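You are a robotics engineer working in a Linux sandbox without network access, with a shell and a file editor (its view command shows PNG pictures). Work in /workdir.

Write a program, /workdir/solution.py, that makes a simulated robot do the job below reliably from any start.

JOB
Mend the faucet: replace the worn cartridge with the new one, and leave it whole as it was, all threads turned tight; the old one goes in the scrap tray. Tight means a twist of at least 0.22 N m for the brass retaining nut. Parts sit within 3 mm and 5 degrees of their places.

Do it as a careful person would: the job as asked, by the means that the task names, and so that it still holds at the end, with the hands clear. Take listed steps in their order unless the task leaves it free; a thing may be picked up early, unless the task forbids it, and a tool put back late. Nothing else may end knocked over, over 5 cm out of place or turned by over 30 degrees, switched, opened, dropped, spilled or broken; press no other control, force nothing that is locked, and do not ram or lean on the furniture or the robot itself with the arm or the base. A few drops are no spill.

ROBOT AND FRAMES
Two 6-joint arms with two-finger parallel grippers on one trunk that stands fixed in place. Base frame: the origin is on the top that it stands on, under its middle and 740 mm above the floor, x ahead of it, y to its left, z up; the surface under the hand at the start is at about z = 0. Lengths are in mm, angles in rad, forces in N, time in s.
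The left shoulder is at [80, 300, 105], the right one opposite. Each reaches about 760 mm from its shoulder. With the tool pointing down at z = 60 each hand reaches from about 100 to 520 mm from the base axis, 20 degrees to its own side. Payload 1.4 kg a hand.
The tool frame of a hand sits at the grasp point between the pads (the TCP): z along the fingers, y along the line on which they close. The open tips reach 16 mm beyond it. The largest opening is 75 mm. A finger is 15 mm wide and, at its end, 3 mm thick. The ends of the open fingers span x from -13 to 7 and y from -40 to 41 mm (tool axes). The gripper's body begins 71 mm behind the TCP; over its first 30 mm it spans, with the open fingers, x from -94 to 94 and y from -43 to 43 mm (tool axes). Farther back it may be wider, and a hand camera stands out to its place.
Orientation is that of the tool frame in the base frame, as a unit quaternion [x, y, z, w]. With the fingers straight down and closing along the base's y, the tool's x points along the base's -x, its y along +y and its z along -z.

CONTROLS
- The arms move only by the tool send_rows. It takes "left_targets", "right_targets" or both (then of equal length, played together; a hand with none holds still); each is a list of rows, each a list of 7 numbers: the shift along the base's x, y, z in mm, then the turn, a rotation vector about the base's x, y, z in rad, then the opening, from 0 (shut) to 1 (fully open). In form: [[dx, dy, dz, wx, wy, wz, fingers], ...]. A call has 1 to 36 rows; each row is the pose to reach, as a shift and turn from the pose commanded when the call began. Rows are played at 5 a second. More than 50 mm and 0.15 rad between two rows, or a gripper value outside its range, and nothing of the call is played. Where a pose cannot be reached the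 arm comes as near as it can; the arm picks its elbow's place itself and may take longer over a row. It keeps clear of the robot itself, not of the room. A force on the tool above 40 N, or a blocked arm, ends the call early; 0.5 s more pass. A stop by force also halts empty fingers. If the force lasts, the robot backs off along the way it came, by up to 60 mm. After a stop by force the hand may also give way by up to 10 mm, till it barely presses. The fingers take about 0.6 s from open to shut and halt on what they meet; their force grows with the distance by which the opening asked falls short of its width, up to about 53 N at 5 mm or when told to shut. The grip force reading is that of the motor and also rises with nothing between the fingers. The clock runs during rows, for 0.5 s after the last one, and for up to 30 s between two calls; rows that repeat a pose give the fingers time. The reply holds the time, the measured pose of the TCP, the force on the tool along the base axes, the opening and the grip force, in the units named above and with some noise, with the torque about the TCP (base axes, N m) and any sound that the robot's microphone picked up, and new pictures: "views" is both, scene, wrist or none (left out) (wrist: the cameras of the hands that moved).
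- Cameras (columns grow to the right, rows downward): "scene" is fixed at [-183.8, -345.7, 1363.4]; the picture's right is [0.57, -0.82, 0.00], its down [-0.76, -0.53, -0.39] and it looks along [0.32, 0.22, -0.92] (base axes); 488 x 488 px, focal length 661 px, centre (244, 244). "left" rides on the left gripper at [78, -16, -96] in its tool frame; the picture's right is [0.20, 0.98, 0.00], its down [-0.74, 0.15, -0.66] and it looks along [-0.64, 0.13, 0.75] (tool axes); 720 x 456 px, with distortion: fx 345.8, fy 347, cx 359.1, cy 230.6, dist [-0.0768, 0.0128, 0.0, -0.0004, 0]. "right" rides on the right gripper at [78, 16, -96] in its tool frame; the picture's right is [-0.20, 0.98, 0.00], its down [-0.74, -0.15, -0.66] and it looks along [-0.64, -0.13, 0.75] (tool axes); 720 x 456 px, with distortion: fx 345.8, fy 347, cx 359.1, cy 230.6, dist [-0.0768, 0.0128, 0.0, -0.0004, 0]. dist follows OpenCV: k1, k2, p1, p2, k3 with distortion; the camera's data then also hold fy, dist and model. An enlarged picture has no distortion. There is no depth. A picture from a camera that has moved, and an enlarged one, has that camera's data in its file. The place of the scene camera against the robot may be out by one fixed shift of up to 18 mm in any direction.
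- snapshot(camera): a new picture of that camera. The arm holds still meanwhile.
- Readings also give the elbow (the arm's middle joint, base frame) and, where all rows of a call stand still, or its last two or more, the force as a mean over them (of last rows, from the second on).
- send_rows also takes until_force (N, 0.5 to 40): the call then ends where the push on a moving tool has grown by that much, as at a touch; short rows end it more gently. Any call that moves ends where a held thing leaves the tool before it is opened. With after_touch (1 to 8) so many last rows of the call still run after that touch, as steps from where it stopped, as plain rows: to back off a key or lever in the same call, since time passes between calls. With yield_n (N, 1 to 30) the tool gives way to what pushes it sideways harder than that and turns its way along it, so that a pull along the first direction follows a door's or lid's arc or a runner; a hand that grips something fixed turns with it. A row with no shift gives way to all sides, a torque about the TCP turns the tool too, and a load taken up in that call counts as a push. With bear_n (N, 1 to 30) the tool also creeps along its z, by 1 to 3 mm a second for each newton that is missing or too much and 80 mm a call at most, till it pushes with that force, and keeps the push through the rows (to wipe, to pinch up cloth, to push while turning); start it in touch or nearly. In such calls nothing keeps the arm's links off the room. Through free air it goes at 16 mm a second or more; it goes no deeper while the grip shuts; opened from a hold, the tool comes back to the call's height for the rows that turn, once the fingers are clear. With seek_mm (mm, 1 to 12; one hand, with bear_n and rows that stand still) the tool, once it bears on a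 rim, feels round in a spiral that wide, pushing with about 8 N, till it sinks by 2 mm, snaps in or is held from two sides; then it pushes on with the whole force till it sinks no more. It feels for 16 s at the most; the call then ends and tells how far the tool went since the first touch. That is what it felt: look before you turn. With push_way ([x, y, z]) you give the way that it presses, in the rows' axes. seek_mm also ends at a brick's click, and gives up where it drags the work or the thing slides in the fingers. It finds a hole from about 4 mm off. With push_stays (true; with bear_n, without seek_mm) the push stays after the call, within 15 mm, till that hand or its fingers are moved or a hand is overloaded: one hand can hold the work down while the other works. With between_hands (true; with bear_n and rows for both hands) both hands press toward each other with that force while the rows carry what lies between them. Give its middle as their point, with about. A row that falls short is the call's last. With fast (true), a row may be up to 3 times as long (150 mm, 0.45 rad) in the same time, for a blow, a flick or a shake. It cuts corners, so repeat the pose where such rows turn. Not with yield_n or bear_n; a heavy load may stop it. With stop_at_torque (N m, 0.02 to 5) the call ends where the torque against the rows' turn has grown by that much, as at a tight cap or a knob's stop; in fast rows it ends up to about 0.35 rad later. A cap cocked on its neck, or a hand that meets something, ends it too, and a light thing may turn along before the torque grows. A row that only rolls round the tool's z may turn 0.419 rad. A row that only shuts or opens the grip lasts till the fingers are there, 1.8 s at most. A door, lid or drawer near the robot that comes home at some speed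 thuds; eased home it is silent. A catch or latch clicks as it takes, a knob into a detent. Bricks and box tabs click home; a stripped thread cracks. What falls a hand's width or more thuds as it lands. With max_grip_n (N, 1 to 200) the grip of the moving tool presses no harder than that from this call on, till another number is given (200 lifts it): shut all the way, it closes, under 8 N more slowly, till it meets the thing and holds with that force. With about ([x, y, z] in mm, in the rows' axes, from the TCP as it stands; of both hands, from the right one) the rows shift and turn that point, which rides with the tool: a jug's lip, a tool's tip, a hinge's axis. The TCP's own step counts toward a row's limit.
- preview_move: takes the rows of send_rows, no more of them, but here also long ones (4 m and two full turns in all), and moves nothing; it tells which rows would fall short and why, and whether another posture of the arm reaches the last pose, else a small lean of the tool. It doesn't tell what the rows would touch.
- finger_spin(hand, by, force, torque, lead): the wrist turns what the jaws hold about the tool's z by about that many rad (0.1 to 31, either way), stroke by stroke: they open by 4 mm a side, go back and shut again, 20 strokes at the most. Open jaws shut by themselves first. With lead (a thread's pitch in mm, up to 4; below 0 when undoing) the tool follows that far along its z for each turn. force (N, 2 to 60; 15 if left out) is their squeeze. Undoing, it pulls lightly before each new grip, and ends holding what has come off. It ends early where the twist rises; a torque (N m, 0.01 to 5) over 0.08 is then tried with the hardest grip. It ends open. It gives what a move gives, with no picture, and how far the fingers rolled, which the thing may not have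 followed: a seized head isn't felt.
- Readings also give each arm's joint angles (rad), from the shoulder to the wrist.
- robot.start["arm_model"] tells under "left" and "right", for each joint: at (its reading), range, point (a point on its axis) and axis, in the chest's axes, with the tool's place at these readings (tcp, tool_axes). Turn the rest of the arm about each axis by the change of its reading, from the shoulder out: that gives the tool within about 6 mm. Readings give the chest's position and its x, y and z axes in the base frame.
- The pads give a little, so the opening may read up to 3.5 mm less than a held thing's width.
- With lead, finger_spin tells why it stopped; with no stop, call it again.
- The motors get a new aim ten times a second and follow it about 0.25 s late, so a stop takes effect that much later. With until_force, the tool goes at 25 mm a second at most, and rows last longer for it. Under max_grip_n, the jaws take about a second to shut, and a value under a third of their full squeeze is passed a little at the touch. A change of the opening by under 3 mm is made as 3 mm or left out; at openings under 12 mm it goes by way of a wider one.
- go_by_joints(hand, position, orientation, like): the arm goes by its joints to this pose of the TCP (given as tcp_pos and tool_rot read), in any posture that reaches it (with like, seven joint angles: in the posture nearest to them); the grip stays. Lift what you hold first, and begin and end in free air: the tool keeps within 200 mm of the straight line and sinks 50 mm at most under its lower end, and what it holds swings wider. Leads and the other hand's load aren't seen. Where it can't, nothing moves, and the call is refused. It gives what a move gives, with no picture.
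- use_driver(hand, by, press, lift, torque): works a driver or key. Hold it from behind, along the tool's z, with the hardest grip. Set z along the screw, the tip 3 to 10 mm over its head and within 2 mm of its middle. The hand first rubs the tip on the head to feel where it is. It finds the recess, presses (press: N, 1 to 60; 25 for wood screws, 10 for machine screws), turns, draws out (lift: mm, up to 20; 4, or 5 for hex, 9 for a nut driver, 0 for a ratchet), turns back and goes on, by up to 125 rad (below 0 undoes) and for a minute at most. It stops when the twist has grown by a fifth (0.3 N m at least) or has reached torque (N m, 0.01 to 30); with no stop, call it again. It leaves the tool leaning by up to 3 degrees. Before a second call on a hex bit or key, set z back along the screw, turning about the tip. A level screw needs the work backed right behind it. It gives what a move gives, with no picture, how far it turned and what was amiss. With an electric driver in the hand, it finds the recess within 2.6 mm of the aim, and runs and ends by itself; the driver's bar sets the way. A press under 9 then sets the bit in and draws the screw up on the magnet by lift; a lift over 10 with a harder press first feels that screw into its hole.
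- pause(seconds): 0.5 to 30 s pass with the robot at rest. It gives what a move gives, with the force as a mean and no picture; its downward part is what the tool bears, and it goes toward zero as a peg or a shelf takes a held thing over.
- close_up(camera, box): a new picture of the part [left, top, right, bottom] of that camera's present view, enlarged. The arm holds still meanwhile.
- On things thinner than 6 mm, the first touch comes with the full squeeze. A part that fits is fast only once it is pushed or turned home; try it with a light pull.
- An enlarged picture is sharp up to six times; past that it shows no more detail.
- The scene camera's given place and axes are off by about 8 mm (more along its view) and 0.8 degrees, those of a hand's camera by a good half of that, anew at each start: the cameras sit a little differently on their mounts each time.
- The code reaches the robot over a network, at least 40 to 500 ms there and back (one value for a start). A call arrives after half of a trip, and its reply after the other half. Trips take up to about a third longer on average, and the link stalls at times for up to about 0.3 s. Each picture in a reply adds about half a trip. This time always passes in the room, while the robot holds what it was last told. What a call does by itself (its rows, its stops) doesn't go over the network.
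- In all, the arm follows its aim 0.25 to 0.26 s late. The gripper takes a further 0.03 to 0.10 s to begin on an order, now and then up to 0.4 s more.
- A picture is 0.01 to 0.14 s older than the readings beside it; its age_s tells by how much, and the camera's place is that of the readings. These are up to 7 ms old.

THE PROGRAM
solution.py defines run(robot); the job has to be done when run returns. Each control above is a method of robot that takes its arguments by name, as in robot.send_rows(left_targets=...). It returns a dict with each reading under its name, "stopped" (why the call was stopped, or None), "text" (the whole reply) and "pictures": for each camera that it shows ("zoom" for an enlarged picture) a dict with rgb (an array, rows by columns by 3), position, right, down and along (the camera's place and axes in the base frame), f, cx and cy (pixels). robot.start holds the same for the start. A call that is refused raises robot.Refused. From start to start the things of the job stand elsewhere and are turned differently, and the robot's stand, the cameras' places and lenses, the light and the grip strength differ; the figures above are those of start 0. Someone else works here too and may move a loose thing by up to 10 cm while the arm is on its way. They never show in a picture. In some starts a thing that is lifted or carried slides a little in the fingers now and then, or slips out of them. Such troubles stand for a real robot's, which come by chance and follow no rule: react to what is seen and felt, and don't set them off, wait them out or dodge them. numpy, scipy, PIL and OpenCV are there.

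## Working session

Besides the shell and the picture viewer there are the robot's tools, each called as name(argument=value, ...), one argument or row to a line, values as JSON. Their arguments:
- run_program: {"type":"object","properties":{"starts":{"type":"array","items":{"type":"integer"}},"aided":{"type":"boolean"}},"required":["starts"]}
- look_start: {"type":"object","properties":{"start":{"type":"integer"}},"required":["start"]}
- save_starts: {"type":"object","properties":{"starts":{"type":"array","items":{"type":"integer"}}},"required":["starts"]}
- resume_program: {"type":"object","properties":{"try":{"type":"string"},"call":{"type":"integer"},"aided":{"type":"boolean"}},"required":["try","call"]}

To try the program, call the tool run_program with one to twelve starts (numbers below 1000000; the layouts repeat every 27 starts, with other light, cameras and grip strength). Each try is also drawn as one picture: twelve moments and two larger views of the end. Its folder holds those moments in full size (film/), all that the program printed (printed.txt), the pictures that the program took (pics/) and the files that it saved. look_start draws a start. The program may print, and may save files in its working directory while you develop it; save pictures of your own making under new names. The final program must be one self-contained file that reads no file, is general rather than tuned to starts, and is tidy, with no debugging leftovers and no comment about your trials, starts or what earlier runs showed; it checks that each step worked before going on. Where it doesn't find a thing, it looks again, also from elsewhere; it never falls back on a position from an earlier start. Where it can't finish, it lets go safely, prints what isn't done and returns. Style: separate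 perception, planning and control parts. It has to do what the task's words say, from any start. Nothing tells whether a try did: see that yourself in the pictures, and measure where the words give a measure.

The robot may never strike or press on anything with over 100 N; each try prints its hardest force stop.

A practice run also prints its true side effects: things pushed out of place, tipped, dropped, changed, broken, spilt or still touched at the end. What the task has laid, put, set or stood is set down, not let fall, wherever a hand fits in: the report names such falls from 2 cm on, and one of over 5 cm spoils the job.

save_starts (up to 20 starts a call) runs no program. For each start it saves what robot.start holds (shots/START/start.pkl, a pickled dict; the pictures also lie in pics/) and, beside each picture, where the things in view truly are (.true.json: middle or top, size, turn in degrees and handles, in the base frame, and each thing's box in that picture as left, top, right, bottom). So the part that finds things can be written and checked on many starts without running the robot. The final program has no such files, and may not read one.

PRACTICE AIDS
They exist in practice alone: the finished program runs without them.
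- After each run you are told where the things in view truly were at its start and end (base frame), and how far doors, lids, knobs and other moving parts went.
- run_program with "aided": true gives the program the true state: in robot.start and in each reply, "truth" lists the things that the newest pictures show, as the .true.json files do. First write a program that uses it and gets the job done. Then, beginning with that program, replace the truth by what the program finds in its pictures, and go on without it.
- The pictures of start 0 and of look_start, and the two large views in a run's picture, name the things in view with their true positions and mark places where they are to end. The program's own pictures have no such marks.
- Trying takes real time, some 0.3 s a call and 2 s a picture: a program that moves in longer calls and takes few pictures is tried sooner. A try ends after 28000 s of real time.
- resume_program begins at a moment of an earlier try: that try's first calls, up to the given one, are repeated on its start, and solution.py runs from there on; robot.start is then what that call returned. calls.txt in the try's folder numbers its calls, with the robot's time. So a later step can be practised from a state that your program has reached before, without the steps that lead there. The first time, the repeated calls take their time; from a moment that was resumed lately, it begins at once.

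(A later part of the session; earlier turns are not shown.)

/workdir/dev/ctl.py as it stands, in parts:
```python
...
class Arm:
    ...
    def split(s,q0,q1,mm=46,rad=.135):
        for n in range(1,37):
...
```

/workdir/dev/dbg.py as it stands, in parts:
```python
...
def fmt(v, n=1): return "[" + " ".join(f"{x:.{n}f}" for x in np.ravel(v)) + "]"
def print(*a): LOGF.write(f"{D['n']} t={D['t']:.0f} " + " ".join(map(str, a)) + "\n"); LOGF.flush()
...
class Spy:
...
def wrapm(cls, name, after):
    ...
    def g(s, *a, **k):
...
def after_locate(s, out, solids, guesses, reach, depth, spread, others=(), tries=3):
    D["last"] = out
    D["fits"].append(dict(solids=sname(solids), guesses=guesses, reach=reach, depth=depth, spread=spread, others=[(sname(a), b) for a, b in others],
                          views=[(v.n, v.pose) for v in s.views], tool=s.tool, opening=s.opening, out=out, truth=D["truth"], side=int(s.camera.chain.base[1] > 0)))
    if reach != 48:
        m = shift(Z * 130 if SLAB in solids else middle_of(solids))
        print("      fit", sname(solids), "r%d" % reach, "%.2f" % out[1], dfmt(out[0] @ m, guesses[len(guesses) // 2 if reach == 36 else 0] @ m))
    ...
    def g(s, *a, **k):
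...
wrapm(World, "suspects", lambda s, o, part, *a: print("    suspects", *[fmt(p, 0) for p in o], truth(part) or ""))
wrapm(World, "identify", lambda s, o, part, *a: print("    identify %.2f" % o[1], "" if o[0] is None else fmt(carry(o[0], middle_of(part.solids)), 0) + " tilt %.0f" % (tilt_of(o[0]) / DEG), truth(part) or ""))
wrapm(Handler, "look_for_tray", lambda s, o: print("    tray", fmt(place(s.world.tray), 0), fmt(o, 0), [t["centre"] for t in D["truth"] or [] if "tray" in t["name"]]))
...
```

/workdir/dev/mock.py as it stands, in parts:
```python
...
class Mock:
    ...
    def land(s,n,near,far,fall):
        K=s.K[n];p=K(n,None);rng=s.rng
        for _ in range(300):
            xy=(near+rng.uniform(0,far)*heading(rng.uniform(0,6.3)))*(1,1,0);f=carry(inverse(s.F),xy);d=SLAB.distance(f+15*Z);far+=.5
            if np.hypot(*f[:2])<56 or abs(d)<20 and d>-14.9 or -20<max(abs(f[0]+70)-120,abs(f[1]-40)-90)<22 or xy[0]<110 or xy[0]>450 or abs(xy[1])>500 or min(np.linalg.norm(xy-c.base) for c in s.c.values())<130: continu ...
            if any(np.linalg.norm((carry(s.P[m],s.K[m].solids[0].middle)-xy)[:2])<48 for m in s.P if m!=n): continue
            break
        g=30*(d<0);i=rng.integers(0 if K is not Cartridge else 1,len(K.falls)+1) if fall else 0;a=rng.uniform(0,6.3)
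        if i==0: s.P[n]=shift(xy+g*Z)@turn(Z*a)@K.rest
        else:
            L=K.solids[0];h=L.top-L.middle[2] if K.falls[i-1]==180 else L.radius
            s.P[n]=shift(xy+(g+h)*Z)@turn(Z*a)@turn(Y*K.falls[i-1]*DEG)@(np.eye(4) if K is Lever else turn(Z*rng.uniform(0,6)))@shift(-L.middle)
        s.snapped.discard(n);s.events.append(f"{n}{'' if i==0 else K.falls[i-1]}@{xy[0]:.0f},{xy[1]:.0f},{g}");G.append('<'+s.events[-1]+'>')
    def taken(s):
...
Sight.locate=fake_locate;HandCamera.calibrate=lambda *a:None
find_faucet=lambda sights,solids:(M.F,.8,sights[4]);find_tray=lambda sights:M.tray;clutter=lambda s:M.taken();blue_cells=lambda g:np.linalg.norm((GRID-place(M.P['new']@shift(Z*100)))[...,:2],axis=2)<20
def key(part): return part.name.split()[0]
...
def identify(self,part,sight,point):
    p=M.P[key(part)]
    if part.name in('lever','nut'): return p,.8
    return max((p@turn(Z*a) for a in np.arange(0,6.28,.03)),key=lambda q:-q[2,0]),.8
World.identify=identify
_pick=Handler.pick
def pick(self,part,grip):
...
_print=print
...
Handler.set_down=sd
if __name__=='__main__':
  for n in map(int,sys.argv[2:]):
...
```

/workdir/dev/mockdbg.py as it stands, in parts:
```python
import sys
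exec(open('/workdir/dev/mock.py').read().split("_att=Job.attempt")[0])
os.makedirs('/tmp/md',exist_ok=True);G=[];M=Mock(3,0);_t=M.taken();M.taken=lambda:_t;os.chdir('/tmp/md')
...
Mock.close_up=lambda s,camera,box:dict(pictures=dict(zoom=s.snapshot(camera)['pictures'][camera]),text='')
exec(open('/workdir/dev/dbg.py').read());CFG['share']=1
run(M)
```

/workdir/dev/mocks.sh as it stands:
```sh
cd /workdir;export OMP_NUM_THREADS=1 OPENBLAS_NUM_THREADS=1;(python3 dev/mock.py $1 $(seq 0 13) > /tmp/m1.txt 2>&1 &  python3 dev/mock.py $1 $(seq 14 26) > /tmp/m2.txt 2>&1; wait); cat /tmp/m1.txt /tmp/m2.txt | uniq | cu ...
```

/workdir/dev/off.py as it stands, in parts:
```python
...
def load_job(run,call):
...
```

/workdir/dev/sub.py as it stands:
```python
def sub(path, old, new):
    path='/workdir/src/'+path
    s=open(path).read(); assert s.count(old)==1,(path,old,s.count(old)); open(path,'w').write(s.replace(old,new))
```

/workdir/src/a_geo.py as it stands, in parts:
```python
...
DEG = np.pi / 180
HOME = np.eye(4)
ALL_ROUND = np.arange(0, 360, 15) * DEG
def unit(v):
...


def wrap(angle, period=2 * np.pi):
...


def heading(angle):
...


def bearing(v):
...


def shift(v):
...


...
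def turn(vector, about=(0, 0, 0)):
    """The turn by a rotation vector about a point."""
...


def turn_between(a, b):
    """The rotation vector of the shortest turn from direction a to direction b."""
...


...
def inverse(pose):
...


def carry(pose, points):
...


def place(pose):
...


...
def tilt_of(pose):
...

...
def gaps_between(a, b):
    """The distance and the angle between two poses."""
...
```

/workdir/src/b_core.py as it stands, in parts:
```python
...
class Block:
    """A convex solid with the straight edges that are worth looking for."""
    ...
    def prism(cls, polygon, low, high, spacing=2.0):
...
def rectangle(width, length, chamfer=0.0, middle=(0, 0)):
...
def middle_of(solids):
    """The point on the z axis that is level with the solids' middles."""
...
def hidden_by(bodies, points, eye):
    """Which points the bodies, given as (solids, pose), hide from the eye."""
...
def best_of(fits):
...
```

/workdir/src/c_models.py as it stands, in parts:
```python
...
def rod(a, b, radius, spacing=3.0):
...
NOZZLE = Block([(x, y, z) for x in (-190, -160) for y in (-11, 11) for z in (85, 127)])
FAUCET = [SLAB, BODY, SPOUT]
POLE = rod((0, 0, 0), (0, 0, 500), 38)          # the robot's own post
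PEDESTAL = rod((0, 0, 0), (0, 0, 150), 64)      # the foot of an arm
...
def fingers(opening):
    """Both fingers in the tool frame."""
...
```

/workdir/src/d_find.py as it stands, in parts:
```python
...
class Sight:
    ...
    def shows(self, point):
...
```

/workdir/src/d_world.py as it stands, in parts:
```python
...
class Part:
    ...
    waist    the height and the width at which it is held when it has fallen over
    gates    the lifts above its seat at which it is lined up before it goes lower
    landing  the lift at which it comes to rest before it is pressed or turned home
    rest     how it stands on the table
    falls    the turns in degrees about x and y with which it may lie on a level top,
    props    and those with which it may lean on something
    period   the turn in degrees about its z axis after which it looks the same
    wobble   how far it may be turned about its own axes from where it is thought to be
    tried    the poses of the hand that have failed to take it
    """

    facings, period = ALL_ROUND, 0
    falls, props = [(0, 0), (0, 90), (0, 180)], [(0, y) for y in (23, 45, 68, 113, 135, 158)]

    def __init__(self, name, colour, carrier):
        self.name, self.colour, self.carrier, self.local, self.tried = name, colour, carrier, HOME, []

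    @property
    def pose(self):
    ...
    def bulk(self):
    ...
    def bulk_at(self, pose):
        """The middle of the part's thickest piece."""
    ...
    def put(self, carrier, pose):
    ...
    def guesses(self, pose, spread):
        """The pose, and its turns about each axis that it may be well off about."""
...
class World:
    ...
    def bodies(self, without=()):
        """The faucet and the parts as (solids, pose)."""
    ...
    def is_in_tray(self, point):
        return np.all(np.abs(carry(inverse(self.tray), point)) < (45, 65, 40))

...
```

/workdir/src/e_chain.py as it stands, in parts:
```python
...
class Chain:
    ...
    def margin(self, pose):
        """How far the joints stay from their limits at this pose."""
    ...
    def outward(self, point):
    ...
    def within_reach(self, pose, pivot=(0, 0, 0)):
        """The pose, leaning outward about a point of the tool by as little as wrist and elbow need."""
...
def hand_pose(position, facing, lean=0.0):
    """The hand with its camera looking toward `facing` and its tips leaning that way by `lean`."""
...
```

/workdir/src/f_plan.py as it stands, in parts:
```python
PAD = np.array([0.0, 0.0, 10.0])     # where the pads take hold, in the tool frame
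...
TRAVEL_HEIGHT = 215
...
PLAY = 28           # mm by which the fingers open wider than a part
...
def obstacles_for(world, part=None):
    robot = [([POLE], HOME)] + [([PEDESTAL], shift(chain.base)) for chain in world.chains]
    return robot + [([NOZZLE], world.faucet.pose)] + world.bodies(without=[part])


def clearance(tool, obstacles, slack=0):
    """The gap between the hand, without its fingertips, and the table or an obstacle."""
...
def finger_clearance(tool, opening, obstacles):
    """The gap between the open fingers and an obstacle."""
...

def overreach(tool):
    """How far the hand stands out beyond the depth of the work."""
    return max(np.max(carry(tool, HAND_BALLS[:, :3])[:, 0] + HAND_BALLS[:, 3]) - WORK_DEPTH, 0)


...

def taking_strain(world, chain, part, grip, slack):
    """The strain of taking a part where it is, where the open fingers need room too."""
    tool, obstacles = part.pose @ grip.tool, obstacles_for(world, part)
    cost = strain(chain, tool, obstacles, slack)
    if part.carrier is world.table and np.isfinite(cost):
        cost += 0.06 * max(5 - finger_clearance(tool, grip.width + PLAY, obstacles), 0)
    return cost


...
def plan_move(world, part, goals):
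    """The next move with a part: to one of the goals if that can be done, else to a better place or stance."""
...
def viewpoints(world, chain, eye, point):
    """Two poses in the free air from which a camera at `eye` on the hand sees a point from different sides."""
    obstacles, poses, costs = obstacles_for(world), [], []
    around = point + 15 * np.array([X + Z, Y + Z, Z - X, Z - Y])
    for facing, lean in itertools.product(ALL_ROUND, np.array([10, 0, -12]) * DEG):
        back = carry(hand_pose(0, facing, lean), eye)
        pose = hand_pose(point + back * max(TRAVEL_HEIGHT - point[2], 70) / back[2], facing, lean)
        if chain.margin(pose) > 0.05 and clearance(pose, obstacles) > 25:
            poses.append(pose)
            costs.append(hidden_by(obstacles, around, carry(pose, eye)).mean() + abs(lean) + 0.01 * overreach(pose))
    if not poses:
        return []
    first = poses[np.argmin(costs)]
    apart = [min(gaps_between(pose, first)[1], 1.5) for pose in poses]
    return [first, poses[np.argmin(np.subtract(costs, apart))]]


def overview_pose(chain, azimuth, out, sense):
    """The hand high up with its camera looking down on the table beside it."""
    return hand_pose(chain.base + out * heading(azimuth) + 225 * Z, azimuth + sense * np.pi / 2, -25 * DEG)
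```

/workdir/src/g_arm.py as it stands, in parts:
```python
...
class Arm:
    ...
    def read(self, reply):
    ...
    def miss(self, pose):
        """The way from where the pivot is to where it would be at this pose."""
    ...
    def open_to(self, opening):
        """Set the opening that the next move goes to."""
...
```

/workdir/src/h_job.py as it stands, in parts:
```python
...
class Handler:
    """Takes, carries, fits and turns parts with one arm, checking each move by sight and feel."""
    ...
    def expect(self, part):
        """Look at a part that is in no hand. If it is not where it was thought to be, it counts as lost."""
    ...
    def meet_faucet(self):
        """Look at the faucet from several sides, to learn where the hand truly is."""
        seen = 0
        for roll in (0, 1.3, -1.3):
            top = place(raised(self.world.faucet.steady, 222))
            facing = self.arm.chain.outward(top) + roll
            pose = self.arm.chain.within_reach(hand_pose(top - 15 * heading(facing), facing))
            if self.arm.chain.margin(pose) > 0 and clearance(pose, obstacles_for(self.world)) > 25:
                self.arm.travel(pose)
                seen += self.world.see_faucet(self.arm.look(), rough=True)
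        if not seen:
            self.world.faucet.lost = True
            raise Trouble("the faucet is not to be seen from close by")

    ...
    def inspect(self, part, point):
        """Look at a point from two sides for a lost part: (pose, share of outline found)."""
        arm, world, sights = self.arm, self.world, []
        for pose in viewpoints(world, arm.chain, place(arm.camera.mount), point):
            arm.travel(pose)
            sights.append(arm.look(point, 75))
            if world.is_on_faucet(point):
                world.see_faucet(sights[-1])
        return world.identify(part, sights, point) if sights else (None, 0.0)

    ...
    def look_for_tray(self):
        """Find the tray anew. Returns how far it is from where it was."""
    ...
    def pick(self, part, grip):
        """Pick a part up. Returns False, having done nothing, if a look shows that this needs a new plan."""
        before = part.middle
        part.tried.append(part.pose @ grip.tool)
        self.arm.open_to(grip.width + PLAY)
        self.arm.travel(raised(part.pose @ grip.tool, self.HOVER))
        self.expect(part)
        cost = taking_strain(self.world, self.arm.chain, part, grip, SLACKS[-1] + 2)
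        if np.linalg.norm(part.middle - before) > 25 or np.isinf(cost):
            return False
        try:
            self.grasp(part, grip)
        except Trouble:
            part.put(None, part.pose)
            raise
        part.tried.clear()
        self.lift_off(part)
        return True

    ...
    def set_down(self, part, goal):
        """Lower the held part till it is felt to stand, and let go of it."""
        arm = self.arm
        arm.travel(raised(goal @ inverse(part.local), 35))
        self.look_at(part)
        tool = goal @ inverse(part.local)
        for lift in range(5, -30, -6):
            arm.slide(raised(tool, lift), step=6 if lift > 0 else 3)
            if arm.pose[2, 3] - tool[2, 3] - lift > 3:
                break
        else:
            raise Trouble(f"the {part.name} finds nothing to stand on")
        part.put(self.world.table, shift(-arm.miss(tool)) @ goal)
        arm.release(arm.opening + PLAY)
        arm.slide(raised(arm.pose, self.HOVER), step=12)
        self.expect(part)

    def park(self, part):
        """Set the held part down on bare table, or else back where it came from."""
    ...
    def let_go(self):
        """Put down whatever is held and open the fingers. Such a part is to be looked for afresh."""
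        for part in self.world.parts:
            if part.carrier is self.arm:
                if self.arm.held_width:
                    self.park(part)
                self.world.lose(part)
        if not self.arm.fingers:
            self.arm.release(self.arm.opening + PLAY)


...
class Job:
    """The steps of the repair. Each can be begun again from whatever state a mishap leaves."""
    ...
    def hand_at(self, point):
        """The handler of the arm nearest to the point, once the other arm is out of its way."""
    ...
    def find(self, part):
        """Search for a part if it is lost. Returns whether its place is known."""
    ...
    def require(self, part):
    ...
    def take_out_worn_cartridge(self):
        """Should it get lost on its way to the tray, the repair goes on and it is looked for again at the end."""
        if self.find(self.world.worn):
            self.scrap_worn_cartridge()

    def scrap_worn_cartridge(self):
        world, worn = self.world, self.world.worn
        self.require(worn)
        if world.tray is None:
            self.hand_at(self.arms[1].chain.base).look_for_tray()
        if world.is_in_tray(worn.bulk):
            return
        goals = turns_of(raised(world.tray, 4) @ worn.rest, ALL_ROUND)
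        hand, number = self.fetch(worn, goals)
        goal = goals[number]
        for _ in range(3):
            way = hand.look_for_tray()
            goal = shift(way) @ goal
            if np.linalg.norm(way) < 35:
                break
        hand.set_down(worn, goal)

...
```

View /workdir/v.png

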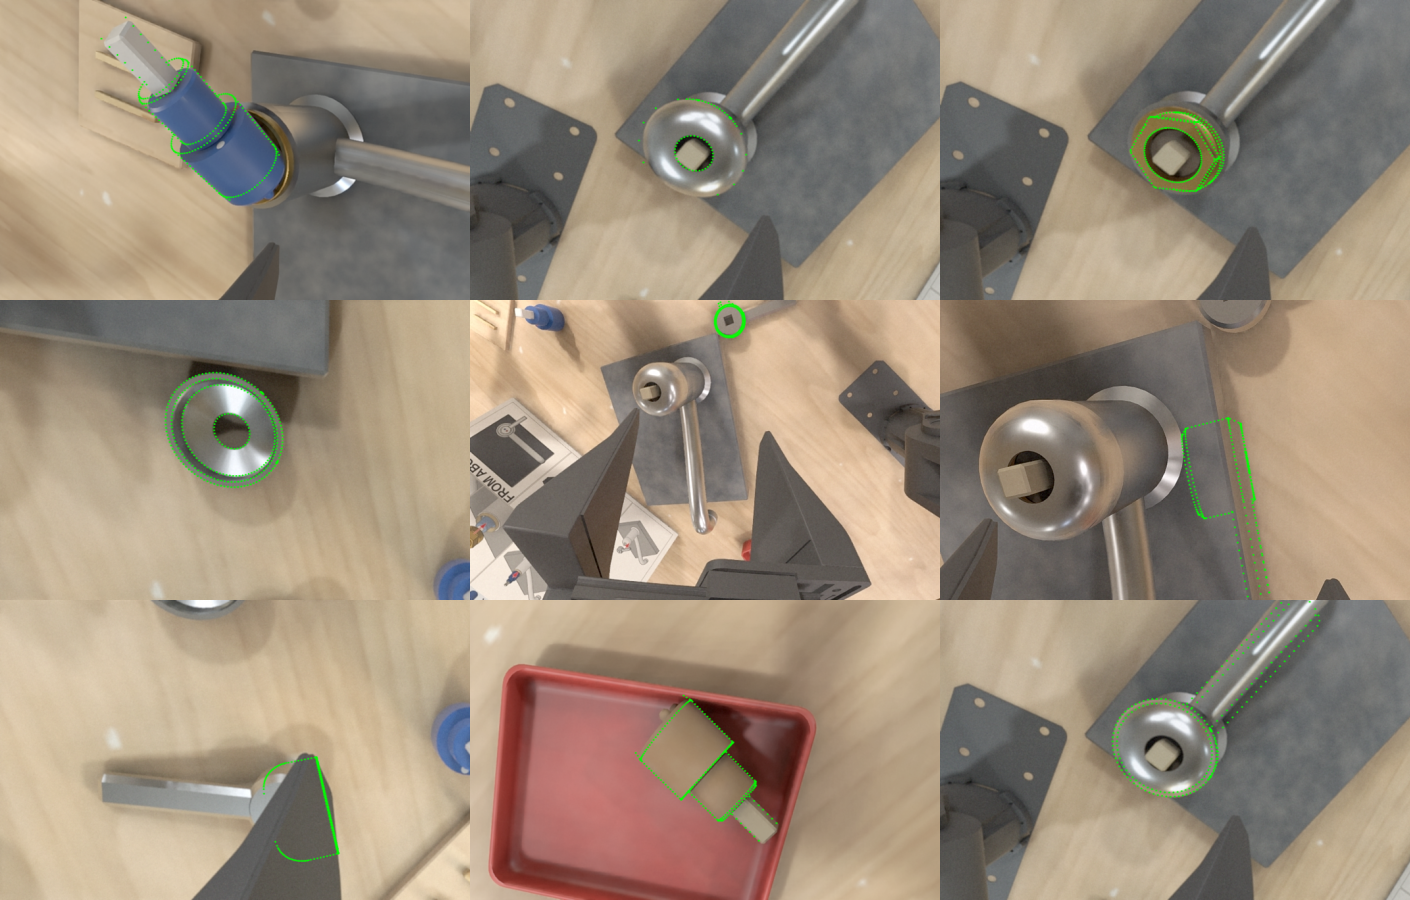

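```bash
cd /workdir; python3 - <<'EOF'
exec(open('/workdir/dev/sub.py').read())
sub('c_models.py','''POLE = rod(''','''TRAY = [Block.prism(rectangle(width, length, middle=np.multiply(side, middle)), 0, 30)
        for width, length, middle in ((4, 150, (53, 0)), (110, 4, (0, 73))) for side in (1, -1)]
POLE = rod(''')
sub('f_plan.py','''    return robot + [([NOZZLE], world.faucet.pose)] + world.bodies(without=[part])
''','''    tray = [] if world.tray is None else [(TRAY, world.tray)]
    return robot + tray + [([NOZZLE], world.faucet.pose)] + world.bodies(without=[part])
''')
sub('f_plan.py','''def taking_strain(''','''def finger_room(part, grip, obstacles):
    """How wide the fingers open to take a part, and the gap that this leaves them to it and to its neighbours."""
    ways = []
    for play in (PLAY, 18, 11):
        ways.append((grip.width + play, min(finger_clearance(part.pose @ grip.tool, grip.width + play, obstacles),
                                            play / 2 - 2)))
        if ways[-1][1] > 5 or isinstance(part.carrier, Faucet):
            break
    return best_of(ways)


def taking_strain(''')
sub('f_plan.py',"0.06 * max(5 - finger_clearance(tool, grip.width + PLAY, obstacles), 0)","0.08 * max(6 - finger_room(part, grip, obstacles)[1], 0)")
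sub('h_job.py','''        part.tried.append(part.pose @ grip.tool)
        self.arm.open_to(grip.width + PLAY)
''','''        part.tried.append(part.pose @ grip.tool)
        self.arm.open_to(finger_room(part, grip, obstacles_for(self.world, part))[0])
''')
sub('h_job.py','''                if self.arm.held_width:
                    self.park(part)
''','''                part.dropped = not self.arm.held_width
                if self.arm.held_width:
                    self.park(part)
''')
sub('h_job.py','''        part.put(self.world.table, shift(-arm.miss(tool)) @ goal)
''','''        part.put(self.world.table, shift(-arm.miss(tool)) @ goal)
        part.dropped = False
''')
sub('d_world.py','''        self.name, self.colour, self.carrier, self.local, self.tried = name, colour, carrier, HOME, []
''','''        self.name, self.colour, self.carrier, self.local = name, colour, carrier, HOME
        self.tried, self.dropped = [], False
''')
sub('d_world.py','''    tried    the poses of the hand that have failed to take it
''','''    tried    the poses of the hand that have failed to take it
    dropped  whether it got to where it is by a fall
''')
sub('h_job.py','''        """Should it get lost on its way to the tray, the repair goes on and it is looked for again at the end."""
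        if self.find(self.world.worn):
            self.scrap_worn_cartridge()
''','''        """Should it get lost on its way, or fall into the tray, the repair goes on and it is seen to at the end."""
        if self.find(self.world.worn) and not self.world.is_in_tray(self.world.worn.bulk):
            self.scrap_worn_cartridge()
''')
sub('h_job.py','''        self.require(worn)
        if world.tray is None:
            self.hand_at(self.arms[1].chain.base).look_for_tray()
        if world.is_in_tray(worn.bulk):
            return
''','''        if world.tray is None:
            self.hand_at(self.arms[1].chain.base).look_for_tray()
''')
sub('h_job.py','''        self.scrap_worn_cartridge()
        hand = self.hand_at(place(self.world.tray))
        hand.look_for_tray()
        hand.expect(self.world.worn)
        if not self.world.is_in_tray(self.world.worn.bulk):
''','''        world, worn = self.world, self.world.worn
        self.require(worn)
        if worn.dropped or not world.is_in_tray(worn.bulk):
            self.scrap_worn_cartridge()
        hand = self.hand_at(place(world.tray))
        hand.look_for_tray()
        hand.expect(worn)
        if not world.is_in_tray(worn.bulk):
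''')
sub('d_world.py',"        return np.all(np.abs(carry(inverse(self.tray), point)) < (45, 65, 40))","        return self.tray is not None and np.all(np.abs(carry(inverse(self.tray), point)) < (45, 65, 40))")
s=open('dev/mock.py').read()
s=s.replace("g=30*(d<0);i=rng.integers(0 if K is not Cartridge else 1,len(K.falls)+1) if fall else 0","FALLS=[y for x,y in K.falls[1:]];g=30*(d<0);i=rng.integers(0 if K is not Cartridge else 1,len(FALLS)+1) if fall else 0").replace("K.falls[i-1]","FALLS[i-1]").replace("p=K(n,None);","")
s=s.replace("blue_cells=lambda g:","coloured_cells=lambda g,c:")
s=s.replace("    p=M.P[key(part)]\n    if part.name","    p=M.P[key(part)]\n    if np.linalg.norm(part.bulk_at(p)-point)>40: return None,0.\n    if part.name")
s=s.replace("_pick=Handler.pick","_vp=viewpoints\ndef viewpoints(w,c,e,p):\n    o=_vp(w,c,e,p)\n    if not o or gaps_between(*o)[1]<.7: G.append(f'VP{p.round()}{o and gaps_between(*o)[1]:.1f}' if o else f'NOVP{p.round()}')\n    return o\n_pick=Handler.pick")
open('dev/mock.py','w').write(s)
s=open('dev/dbg.py').read()
s=s.replace('''wrapm(World, "identify", lambda s, o, part, *a: print("    identify %.2f" % o[1], "" if o[0] is None else fmt(carry(o[0], middle_of(part.solids)), 0)''','''wrapm(World, "identify", lambda s, o, part, sights, point: print("    identify", [g.pictures[0].n for g in sights], fmt(point, 0), "%.2f" % o[1], "" if o[0] is None else fmt(carry(o[0], middle_of(part.solids)), 0)''')
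s=s.replace("    if reach != 48:","    if reach != 48 and tuple(spread[:3]) != (15, 15, 15):")
s=s.replace('guesses=guesses, reach','guesses=guesses[:30], reach')
open('dev/dbg.py','w').write(s)
EOF
time bash dev/mocks.sh 2 120
```

```text
   stand the new cartridge up : Trouble: the new cartridge is not to be found.
   stand the new cartridge up : Stopped: the new cartridge is not to be found. Not done: stand the new cartridge up, tak
0 FAIL 3s t=403 45.6 370 123 NOVP[ 322. -405.   29.] NOVP[ 191. -158.  120.] NOVP[ 191. -158.  120.] NOVP[ 322. -405.   
   stand the new cartridge up : Trouble: the new cartridge is not to be found.
   stand the new cartridge up : Stopped: the new cartridge is not to be found. Not done: stand the new cartridge up, tak
1 FAIL 3s t=434 48.5 401 193 NOVP[ 334. -241.   29.] NOVP[148.  75. 120.] NOVP[ 334. -241.   29.] NOVP[148.  75. 120.] N
   stand the new cartridge up : Trouble: the new cartridge is not to be found.
   stand the new cartridge up : Stopped: the new cartridge is not to be found. Not done: stand the new cartridge up, tak
2 FAIL 3s t=418 32.2 388 259 NOVP[ 362. -194.   29.] NOVP[209.  -1. 120.] NOVP[ 362. -194.   29.] NOVP[209.  -1. 120.] N
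   stand the new cartridge up : Trouble: the new cartridge is not to be found.
   stand the new cartridge up : Stopped: the new cartridge is not to be found. Not done: stand the new cartridge up, tak
3 FAIL 3s t=420 67.3 375 162 NOVP[ 385. -220.   17.] NOVP[ 237. -115.  120.] NOVP[ 385. -220.   17.] NOVP[ 237. -115.  1
   stand the new cartridge up : Trouble: the new cartridge is not to be found.
   stand the new cartridge up : Stopped: the new cartridge is not to be found. Not done: stand the new cartridge up, tak
4 FAIL 3s t=430 37.1 375 161 NOVP[ 376. -322.   18.] NOVP[ 202. -111.  120.] NOVP[ 202. -111.  120.] NOVP[ 376. -322.   
   stand the new cartridge up : Trouble: the new cartridge is not to be found.
   stand the new cartridge up : Stopped: the new cartridge is not to be found. Not done: stand the new cartridge up, tak
5 FAIL 3s t=418 59.6 399 254 NOVP[ 309. -236.   29.] NOVP[239.  -9. 120.] NOVP[ 309. -236.   29.] NOVP[239.  -9. 120.] N
   stand the new cartridge up : Trouble: the new cartridge is not to be found.
   stand the new cartridge up : Stopped: the new cartridge is not to be found. Not done: stand the new cartridge up, tak
6 FAIL 3s t=380 48.1 375 204 NOVP[ 260. -466.   17.] NOVP[156. -62. 120.] NOVP[156. -62. 120.] NOVP[ 260. -466.   17.] N
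   stand the new cartridge up : Trouble: the new cartridge is not to be found.
   stand the new cartridge up : Stopped: the new cartridge is not to be found. Not done: stand the new cartridge up, tak
7 FAIL 3s t=394 67.7 371 104 NOVP[ 364. -459.   17.] NOVP[ 215. -183.  120.] NOVP[ 215. -183.  120.] NOVP[ 364. -459.   
   stand the new cartridge up : Trouble: the new cartridge is not to be found.
   stand the new cartridge up : Stopped: the new cartridge is not to be found. Not done: stand the new cartridge up, tak
8 FAIL 3s t=405 24.9 400 227 NOVP[ 272. -197.   29.] NOVP[204.  35. 120.] NOVP[ 272. -197.   29.] NOVP[204.  35. 120.] N
   stand the new cartridge up : Trouble: the new cartridge is not to be found.
   stand the new cartridge up : Stopped: the new cartridge is not to be found. Not done: stand the new cartridge up, tak
9 FAIL 3s t=416 64.9 370 89 NOVP[ 442. -359.   17.] NOVP[ 201. -204.  120.] NOVP[ 201. -204.  120.] NOVP[ 442. -359.   1
   stand the new cartridge up : Trouble: the new cartridge is not to be found.
   stand the new cartridge up : Stopped: the new cartridge is not to be found. Not done: stand the new cartridge up, tak
10 FAIL 3s t=431 68.1 382 149 NOVP[ 367. -308.   17.] NOVP[ 301. -148.  120.] NOVP[ 367. -308.   17.] NOVP[ 301. -148.  
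   stand the new cartridge up : Trouble: the new cartridge is not to be found.
   stand the new cartridge up : Stopped: the new cartridge is not to be found. Not done: stand the new cartridge up, tak
11 FAIL 3s t=418 70.3 385 207 NOVP[ 429. -188.   18.] NOVP[251. -63. 120.] NOVP[ 429. -188.   18.] NOVP[251. -63. 120.] 
   stand the new cartridge up : Trouble: the new cartridge is not to be found.
   stand the new cartridge up : Stopped: the new cartridge is not to be found. Not done: stand the new cartridge up, tak
12 FAIL 3s t=418 50.8 384 223 NOVP[ 386. -206.   29.] NOVP[229. -43. 120.] NOVP[ 386. -206.   29.] NOVP[229. -43. 120.] 
   stand the new cartridge up : Trouble: the new cartridge is not to be found.
   stand the new cartridge up : Stopped: the new cartridge is not to be found. Not done: stand the new cartridge up, tak
13 FAIL 3s t=417 32.1 371 124 NOVP[ 335. -360.   29.] NOVP[ 173. -159.  120.] NOVP[ 173. -159.  120.] NOVP[ 335. -360.  
   stand the new cartridge up : Trouble: the new cartridge is not to be found.
   stand the new cartridge up : Stopped: the new cartridge is not to be found. Not done: stand the new cartridge up, tak
14 FAIL 3s t=416 57.6 403 252 NOVP[ 316. -334.   17.] NOVP[239.  10. 120.] NOVP[239.  10. 120.] NOVP[ 316. -334.   17.] 
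   stand the new cartridge up : Trouble: the new cartridge is not to be found.
   stand the new cartridge up : Stopped: the new cartridge is not to be found. Not done: stand the new cartridge up, tak
15 FAIL 3s t=416 64.7 385 220 NOVP[ 246. -326.   17.] NOVP[246. -47. 120.] NOVP[246. -47. 120.] NOVP[ 246. -326.   17.] 
   stand the new cartridge up : Trouble: the new cartridge is not to be found.
   stand the new cartridge up : Stopped: the new cartridge is not to be found. Not done: stand the new cartridge up, tak
16 FAIL 3s t=386 50.4 381 230 NOVP[ 263. -144.   29.] NOVP[172. -33. 120.] NOVP[ 263. -144.   29.] NOVP[172. -33. 120.] 
   stand the new cartridge up : Trouble: the new cartridge is not to be found.
   stand the new cartridge up : Stopped: the new cartridge is not to be found. Not done: stand the new cartridge up, tak
17 FAIL 3s t=441 58.0 376 170 NOVP[ 343. -239.   29.] NOVP[ 229. -105.  120.] NOVP[ 343. -239.   29.] NOVP[ 229. -105.  
   stand the new cartridge up : Trouble: the new cartridge is not to be found.
   stand the new cartridge up : Stopped: the new cartridge is not to be found. Not done: stand the new cartridge up, tak
18 FAIL 3s t=410 26.3 399 209 NOVP[ 319. -342.   29.] NOVP[131.  58. 120.] NOVP[131.  58. 120.] NOVP[ 319. -342.   29.] 
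   stand the new cartridge up : Trouble: the new cartridge is not to be found.
   stand the new cartridge up : Stopped: the new cartridge is not to be found. Not done: stand the new cartridge up, tak
19 FAIL 3s t=403 26.2 401 231 NOVP[ 262. -172.   29.] NOVP[195.  30. 120.] NOVP[ 262. -172.   29.] NOVP[195.  30. 120.] 
   stand the new cartridge up : Trouble: the new cartridge is not to be found.
   stand the new cartridge up : Stopped: the new cartridge is not to be found. Not done: stand the new cartridge up, tak
20 FAIL 3s t=440 52.7 381 179 NOVP[ 303. -283.   17.] NOVP[225. -93. 120.] NOVP[225. -93. 120.] NOVP[ 303. -283.   17.] 
   stand the new cartridge up : Trouble: the new cartridge is not to be found.
   stand the new cartridge up : Stopped: the new cartridge is not to be found. Not done: stand the new cartridge up, tak
21 FAIL 3s t=392 72.9 404 247 NOVP[ 277. -134.   29.] NOVP[257.  18. 120.] NOVP[ 277. -134.   29.] NOVP[257.  18. 120.] 
   stand the new cartridge up : Trouble: the new cartridge is not to be found.
   stand the new cartridge up : Stopped: the new cartridge is not to be found. Not done: stand the new cartridge up, tak
22 FAIL 3s t=440 47.1 396 247 NOVP[ 322. -240.   29.] NOVP[225. -16. 120.] NOVP[ 322. -240.   29.] NOVP[225. -16. 120.] 
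   stand the new cartridge up : Trouble: the new cartridge is not to be found.
   stand the new cartridge up : Stopped: the new cartridge is not to be found. Not done: stand the new cartridge up, tak
23 FAIL 3s t=387 47.8 375 190 NOVP[ 246. -395.   29.] NOVP[149. -78. 120.] NOVP[149. -78. 120.] NOVP[ 246. -395.   29.] 
   stand the new cartridge up : Trouble: the new cartridge is not to be found.
   stand the new cartridge up : Stopped: the new cartridge is not to be found. Not done: stand the new cartridge up, tak
24 FAIL 3s t=432 39.7 371 122 NOVP[ 370. -309.   29.] NOVP[ 182. -162.  120.] NOVP[ 182. -162.  120.] NOVP[ 370. -309.  
   stand the new cartridge up : Trouble: the new cartridge is not to be found.
   stand the new cartridge up : Stopped: the new cartridge is not to be found. Not done: stand the new cartridge up, tak
25 FAIL 3s t=389 35.2 375 175 NOVP[ 286. -441.   29.] NOVP[165. -95. 120.] NOVP[165. -95. 120.] NOVP[ 286. -441.   29.] 
   stand the new cartridge up : Trouble: the new cartridge is not to be found.
   stand the new cartridge up : Stopped: the new cartridge is not to be found. Not done: stand the new cartridge up, tak
26 FAIL 3s t=429 69.2 384 154 NOVP[ 378. -304.   41.] NOVP[ 305. -142.  120.] NOVP[ 305. -142.  120.] NOVP[ 378. -304.  
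real	0m43.348s
user	1m22.199s
sys	0m0.797s
```

```bash
cd /workdir; python3 - <<'EOF'
exec(open('/workdir/dev/sub.py').read())
sub('f_plan.py','''    for facing, lean in itertools.product(ALL_ROUND, np.array([10, 0, -12]) * DEG):
        back = carry(hand_pose(0, facing, lean), eye)
        pose = hand_pose(point + back * max(TRAVEL_HEIGHT - point[2], 70) / back[2], facing, lean)
        if chain.margin(pose) > 0.05 and clearance(pose, obstacles) > 25:
            poses.append(pose)
            costs.append(hidden_by(obstacles, around, carry(pose, eye)).mean() + abs(lean) + 0.01 * overreach(pose))
''','''    for facing, lean in itertools.product(ALL_ROUND, np.arange(0, 41, 8) * DEG):
        hand = turn(lean * heading(chain.outward(point) - np.pi / 2)) @ hand_pose(0, facing)
        back = unit(carry(hand, eye))
        pose = shift(point + back * max(TRAVEL_HEIGHT - point[2], 70) / back[2]) @ hand
        if chain.margin(pose) > 0.05 and clearance(pose, obstacles) > 25:
            hidden = hidden_by(obstacles, around, carry(pose, eye)).mean()
            poses.append(pose)
            costs.append(hidden + 3 * abs(back[2] - 0.8) + 0.01 * overreach(pose))
''')
EOF
cat > dev/t49.py <<'EOF'
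exec(open('/workdir/dev/off.py').read())
job=load_job('032_start35',200);w=job.world;a=job.arms[0];e=place(a.camera.mount)
for p in [(100,-100,18),(150,-450,18),(200,-300,18),(300,-300,18),(450,-300,18),(450,-100,18),(300,0,48),(350,100,18),(204,36,140),(120,-580,18),(400,-550,18),(60,-100,18)]:
    t=time.time();V=viewpoints(w,a.chain,e,np.array(p,float))
    d=[unit(carry(v,e)-p) for v in V]
    print(p,[place(v).round() for v in V],[round(np.arccos(x[2])/DEG) for x in d],V and round(np.arccos(d[0]@d[1])/DEG),'%.1f'%(time.time()-t))
EOF
python3 dev/t49.py
```

```text
(100, -100, 18) [] [] [] 0.0
(150, -450, 18) [] [] [] 0.0
(200, -300, 18) [] [] [] 0.0
(300, -300, 18) [] [] [] 0.0
(450, -300, 18) [array([ 401., -125.,  215.]), array([ 298., -485.,  215.])] [43, 51] 80 0.0
(450, -100, 18) [array([316.,  34., 215.]), array([ 410., -331.,  215.])] [44, 50] 81 0.0
(300, 0, 48) [array([191.,  84., 215.]), array([ 362., -179.,  215.])] [39, 49] 84 0.0
(350, 100, 18) [array([ 383., -154.,  215.]), array([160., 153., 215.])] [52, 45] 78 0.0
(204, 36, 140) [array([162.,  68., 215.]), array([259., -15., 215.])] [35, 45] 80 0.1/workdir/dev/t49.py:6: RuntimeWarning: invalid value encountered in arccos
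  print(p,[place(v).round() for v in V],[round(np.arccos(x[2])/DEG) for x in d],V and round(np.arccos(d[0]@d[1])/DEG),'%.1f'%(time.time()-t))
Traceback (most recent call last):
  File "/workdir/dev/t49.py", line 6, in <module>
    print(p,[place(v).round() for v in V],[round(np.arccos(x[2])/DEG) for x in d],V and round(np.arccos(d[0]@d[1])/DEG),'%.1f'%(time.time()-t))
                                                                                        ~~~~~^^^^^^^^^^^^^^^^^^^^^^^^^^
ValueError: cannot convert float NaN to integer
```

```bash
cd /workdir; cat > dev/t50.py <<'EOF'
exec(open('/workdir/dev/off.py').read())
job=load_job('032_start35',200);c=job.arms[0].chain
for z in (140,180,215):
    print(z,[(r,round((np.pi-tilt_of(c.within_reach(hand_pose(c.base+(r,0,z),0),PAD)))/DEG)) for r in range(160,500,40)])
print(c.limits)
EOF
python3 dev/t50.py
```

```text
140 [(160, 0), (200, 0), (240, 0), (280, 0), (320, 0), (360, 1), (400, 6), (440, 11), (480, 17)]
180 [(160, 6), (200, 3), (240, 3), (280, 3), (320, 6), (360, 9), (400, 12), (440, 17), (480, 23)]
215 [(160, 18), (200, 13), (240, 12), (280, 11), (320, 13), (360, 15), (400, 18), (440, 22), (480, 28)]
[[-1.55  1.55]
 [-1.54  2.06]
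 [ 0.5   3.05]
 [-1.54  1.54]
 [ 0.03  3.11]
 [-2.06  2.06]]
```

```bash
cd /workdir; python3 - <<'EOF'
exec(open('/workdir/dev/sub.py').read())
sub('f_plan.py','''    for facing, lean in itertools.product(ALL_ROUND, np.arange(0, 41, 8) * DEG):
        hand = turn(lean * heading(chain.outward(point) - np.pi / 2)) @ hand_pose(0, facing)
        back = unit(carry(hand, eye))
        pose = shift(point + back * max(TRAVEL_HEIGHT - point[2], 70) / back[2]) @ hand
        if chain.margin(pose) > 0.05 and clearance(pose, obstacles) > 25:
''','''    tangent = heading(chain.outward(point) - np.pi / 2)
    for facing, lean, out, rise in itertools.product(ALL_ROUND, (0, -0.2, -0.4), (0, 0.25, 0.5), (85, 130, 190)):
        hand = turn(tangent * out) @ hand_pose(0, facing, lean)
        back = unit(carry(hand, eye))
        pose = shift(point + back * rise / back[2]) @ hand
        if 130 < pose[2, 3] < 250 and chain.margin(pose) > 0.05 and is_roomy(pose, obstacles):
''')
sub('f_plan.py','''    """Two poses in the free air from which''','''    """Two poses from which''')
sub('f_plan.py','''def overreach(''','''def is_roomy(tool, obstacles):
    """Whether the wide open hand is well clear of everything."""
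    return clearance(tool, obstacles) > 25 and finger_clearance(tool, 75, obstacles) > 25


def overreach(''')
sub('h_job.py',"clearance(pose, obstacles_for(self.world)) > 25:","clearance(pose, obstacles_for(self.world)) > 25:")
EOF
sed -i 's/np.arccos(d\[0\]@d\[1\])/np.arccos(min(d[0]@d[1],1))/' dev/t49.py; python3 dev/t49.py
```

```text
(100, -100, 18) [array([  12., -133.,  148.]), array([ 171., -153.,  148.])] [36, 34] 61 0.1
(150, -450, 18) [array([ 201., -382.,  148.]), array([  76., -470.,  148.])] [33, 31] 60 0.1
(200, -300, 18) [array([ 223., -186.,  148.]), array([ 237., -272.,  148.])] [42, 20] 29 0.1
(300, -300, 18) [array([ 245., -220.,  148.]), array([ 245., -380.,  148.])] [37, 37] 59 0.2
(450, -300, 18) [array([ 369., -183.,  208.]), array([ 395., -380.,  148.])] [37, 37] 59 0.3
(450, -100, 18) [array([352., -89., 148.]), array([ 407., -183.,  148.])] [37, 36] 39 0.3
(300, 0, 48) [array([319., -63., 133.]), array([209.,  14., 178.])] [38, 35] 61 0.3
(350, 100, 18) [array([204., 104., 208.]), array([372.,  -1., 148.])] [37, 39] 58 0.2
(204, 36, 140) [array([239., -20., 225.]), array([149.,  -3., 225.])] [38, 38] 50 0.1
(120, -580, 18) [array([ 172., -446.,  208.]), array([  31., -547.,  148.])] [37, 36] 50 0.2
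(400, -550, 18) [array([ 403., -450.,  148.]), array([ 316., -588.,  148.])] [38, 35] 61 0.3
(60, -100, 18) [array([ 174., -123.,  148.]), array([  14., -153.,  148.])] [42, 28] 60 0.1
```

```bash
cd /workdir; time bash dev/mocks.sh 2 400 > /tmp/mock.out; grep -c OK /tmp/mock.out; grep -v " OK " /tmp/mock.out | cut -c1-250 | head -20; grep " OK " /tmp/mock.out | cut -d' ' -f1,3-7 | tr '\n' ';'; grep -o "N*O*VP\[[^]]*\][0-9.]*" /tmp/m?.txt | head
```

```text
24
   put the new cartridge in : Trouble: the new cartridge is not to be seen on the faucet.
   put the new cartridge in : Trouble: the new cartridge is not to be seen on the faucet.
   take the dome off : Trouble: the dome is not to be found.
   take the dome off : Stopped: the dome is not to be found. Not done: take the dome off, unscrew the nut, take the worn cartridge out, put the new cartridge in, screw the nut on tight, put the dome on, put the lever on, see the worn cartridge in the
13 FAIL 9s t=627 -15.8 364 124 rl16 (227,-506) rd4 (340,-264) <dome@182,-238,0> NOVP[ 182. -238.   14.] NOVP[ 182. -238.   14.] NOVP[ 182. -238.   14.] NOVP[ 182. -238.   14.] NOVP[ 182. -238.   14.] NOVP[ 182. -238.   14.]
   put the new cartridge in : Trouble: the new cartridge is not to be seen on the faucet.
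   put the new cartridge in : Trouble: the new cartridge is out of reach.
   put the new cartridge in : Stopped: the new cartridge is out of reach. Not done: put the new cartridge in, screw the nut on tight, put the dome on, put the lever on, see the worn cartridge in the tray.
20 FAIL 12s t=497 2.4 423 162 rn90 (227,-486) rn54 (228,-484) rl12 (325,-184) rd4 (220,-392) (312,-500) lw16 (319,285) <new@222,-469,0> rn4 <new90@154,-124,0> rn60 (222,-494) <new90@163,-133,0>
   take the worn cartridge out : Trouble: the worn cartridge is out of reach.
   take the worn cartridge out : Stopped: the worn cartridge is out of reach. Not done: take the worn cartridge out, put the new cartridge in, screw the nut on tight, put the dome on, put the lever on, see the worn cartridge in the tray.
23 FAIL 6s t=341 21.0 424 173 rl16 (329,-234) rd4 (220,-492) (324,-464) lw12 <worn90@134,-166,0>
0 17s t=981 21.7 452 77;1 20s t=890 -0.9 405 176;2 16s t=869 13.0 410 37;3 15s t=899 -0.4 407 99;4 17s t=950 21.4 445 142;5 18s t=876 23.0 399 25;6 13s t=940 5.8 407 -1;7 16s t=879 -1.3 424 94;8 15s t=929 4.2 406 82;9 15s t=915 18.9 494 86;10 17s t=992 1.1 452 149;11 17s t=905 6.5 451 201;12 19s t=983 7.2 408 74;14 19s t=951 8.3 409 148;15 22s t=1059 10.2 450 102;16 13s t=865 4.7 457 25;17 15s t=907 6.4 436 36;18 14s t=1073 -17.1 419 44;19 13s t=709 -27.6 405 173;21 18s t=861 -14.8 410 36;22 18s t=899 5.3 460 111;24 13s t=770 -2.5 417 76;25 12s t=836 1.0 389 58;26 15s t=822 10.0 420 74;/tmp/m1.txt:VP[127. 154.  17.]0.0
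/tmp/m1.txt:NOVP[ 182. -238.   14.]
/tmp/m1.txt:NOVP[ 182. -238.   14.]
/tmp/m1.txt:NOVP[ 182. -238.   14.]
/tmp/m1.txt:NOVP[ 182. -238.   14.]
/tmp/m1.txt:NOVP[ 182. -238.   14.]
/tmp/m1.txt:NOVP[ 182. -238.   14.]
/tmp/m2.txt:VP[ 205. -242.   25.]0.0
real	3m44.282s
user	6m47.372s
sys	0m4.164s
```

```bash
cd /workdir; python3 - <<'EOF'
exec(open('/workdir/dev/sub.py').read())
s=open('src/f_plan.py').read();i=s.index('def viewpoints(');j=s.index('def overview_pose(')
s=s[:i]+'''def viewpoints(world, chain, eye, point, stations):
    """Two poses from which a camera at `eye` on the hand sees a point from different sides.
    They are aimed at the point, or else taken from the stations."""
    obstacles, poses = obstacles_for(world), [station.tool for station in stations if station.shows(point)]
    tangent, hand = heading(chain.outward(point) - np.pi / 2), fingers(75)
    for facing, lean, out, rise in itertools.product(ALL_ROUND, (0, -0.2, -0.4), (0, 0.25, 0.5), (85, 130, 190)):
        pose = turn(tangent * out) @ hand_pose(0, facing, lean)
        back = carry(pose, eye)
        pose = shift(point + back * rise / back[2]) @ pose
        if 130 < pose[2, 3] < 250 and chain.margin(pose) > 0.05 and is_roomy(pose, obstacles):
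            poses.append(pose)

    def cost(pose):
        around, back = point + 15 * np.array([X + Z, Y + Z, Z - X, Z - Y]), unit(carry(pose, eye) - point)
        askance = 1 - back @ unit(pose[:3, :3] @ eye)
        return (hidden_by([*obstacles, (hand, pose)], around, carry(pose, eye)).mean() + 3 * abs(back[2] - 0.8)
                + 4 * askance + 0.01 * overreach(pose))

    if not poses:
        return []
    costs = np.array([cost(pose) for pose in poses])
    first = poses[costs.argmin()]
    apart = [min(np.linalg.norm(turn_between(carry(pose, eye) - point, carry(first, eye) - point)), 1)
             for pose in poses]
    return [first, poses[np.argmin(costs - 2 * np.array(apart))]]


'''+s[j:]
open('src/f_plan.py','w').write(s)
sub('h_job.py',"place(arm.camera.mount), point):","place(arm.camera.mount), point, arm.stations):")
s=open('dev/mock.py').read()
s=s.replace("def viewpoints(w,c,e,p):\n    o=_vp(w,c,e,p)","def viewpoints(w,c,e,p,st):\n    o=_vp(w,c,e,p,st)").replace("gaps_between(*o)[1]<.7","gaps_between(*o)[1]<.2")
open('dev/mock.py','w').write(s)
EOF
sed -i 's/np.array(p,float))$/np.array(p,float),a.stations)/' dev/t49.py; python3 dev/t49.py
cat > dev/t51.py <<'EOF'
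# how often is a fallen part out of reach?
import sys
exec(open('/workdir/dev/mock.py').read().split("if __name__")[0])
bad=0;N=0;out=[]
for n in range(int(sys.argv[1]),27,2):
    M=Mock(n,5);G=[];job=Job(M);w=job.world;w.faucet.pose=w.faucet.steady=M.F;w.table.taken=M.taken();w.tray=M.tray
    for k in ('lever','dome','nut'): getattr(w,k).put(None,HOME)
    w.worn.put(None,HOME)
    for k in M.P: M.P[k]=shift([900,0,0])
    for i in range(int(sys.argv[2])):
        M.land('new',place(M.F),110,True);w.new.put(w.table,M.P['new']);N+=1
        try: plan_move(w,w.new,[])
        except Trouble: bad+=1;f=inverse(M.F)@w.new.pose;out.append(f"{n}:{w.new.bulk.round()} r={np.hypot(*w.new.bulk_at(f)[:2]):.0f} a={wrap(bearing(f[:3,2])-bearing(w.new.bulk_at(f)))/DEG:.0f}")
_print(bad,N,*out,sep='\n')
EOF
export OMP_NUM_THREADS=1; time (python3 dev/t51.py 0 10 > /tmp/a.txt & python3 dev/t51.py 1 10 > /tmp/b.txt; wait); cat /tmp/a.txt /tmp/b.txt
```

```text
(100, -100, 18) [array([  12., -133.,  148.]), array([ 171., -153.,  148.])] [36, 34] 61 0.1
(150, -450, 18) [array([ 201., -382.,  148.]), array([  83., -489.,  148.])] [33, 31] 62 0.1
(200, -300, 18) [array([ 223., -186.,  148.]), array([ 237., -272.,  148.])] [42, 20] 29 0.1
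(300, -300, 18) [array([ 245., -220.,  148.]), array([ 245., -380.,  148.])] [37, 37] 59 0.2
(450, -300, 18) [array([ 369., -183.,  208.]), array([ 395., -380.,  148.])] [37, 37] 59 0.3
(450, -100, 18) [array([307., -84., 208.]), array([ 405., -248.,  208.])] [37, 39] 46 0.3
(300, 0, 48) [array([319., -63., 133.]), array([209.,  14., 178.])] [38, 35] 61 0.4
(350, 100, 18) [array([204., 104., 208.]), array([372.,  -1., 148.])] [37, 39] 58 0.2
(204, 36, 140) [array([239., -20., 225.]), array([161.,  51., 225.])] [38, 28] 62 0.1
(120, -580, 18) [array([ 172., -446.,  208.]), array([  46., -600.,  148.])] [37, 31] 60 0.2
(400, -550, 18) [array([ 405., -404.,  208.]), array([ 277., -605.,  208.])] [38, 35] 61 0.3
(60, -100, 18) [array([ 174., -123.,  148.]), array([  14., -153.,  148.])] [42, 28] 60 0.1
16
140
0:[ 178. -237.   17.] r=80 a=142
4:[ 113. -121.   17.] r=90 a=23
4:[ 137. -171.   17.] r=88 a=-162
6:[115.  33.  17.] r=104 a=99
6:[ 166. -191.   17.] r=130 a=-26
6:[ 143. -149.   17.] r=88 a=157
6:[ 136. -140.   17.] r=81 a=138
8:[122.  50.  17.] r=83 a=166
10:[ 408. -156.   17.] r=107 a=-12
10:[ 215. -217.   17.] r=110 a=-18
16:[ 135. -138.   17.] r=111 a=-169
18:[135. 167.  17.] r=108 a=62
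20:[ 136. -149.   17.] r=106 a=-12
20:[ 152. -111.   17.] r=76 a=7
24:[ 184. -259.   17.] r=97 a=141
26:[ 210. -195.   17.] r=109 a=17
25
130
1:[111. 162.  17.] r=95 a=27
1:[129. 188.  17.] r=114 a=19
1:[126. 178.  17.] r=105 a=-150
1:[121. 175.  17.] r=103 a=-149
3:[ 154. -171.   17.] r=100 a=-15
3:[ 190. -175.   17.] r=75 a=141
3:[ 129. -115.   17.] r=108 a=19
3:[ 208. -209.   17.] r=98 a=-17
5:[148. -20.  17.] r=91 a=156
7:[ 210. -259.   17.] r=75 a=148
7:[ 130. -157.   17.] r=89 a=-129
9:[ 122. -177.   17.] r=83 a=-19
9:[ 127. -186.   17.] r=76 a=66
13:[111. -63.  17.] r=114 a=-173
13:[ 110. -108.   17.] r=80 a=-17
17:[ 166. -165.   17.] r=87 a=12
17:[ 188. -188.   17.] r=93 a=133
17:[ 117. -110.   17.] r=112 a=-16
17:[ 167. -174.   17.] r=93 a=-180
17:[ 153. -117.   17.] r=77 a=-12
19:[121.  46.  17.] r=75 a=-71
23:[118.  10.  17.] r=94 a=-116
23:[117.  22.  17.] r=105 a=-121
25:[ 140. -183.   17.] r=92 a=-176
25:[ 175. -196.   17.] r=101 a=-31
real	1m30.331s
user	2m41.062s
sys	0m0.322s
```

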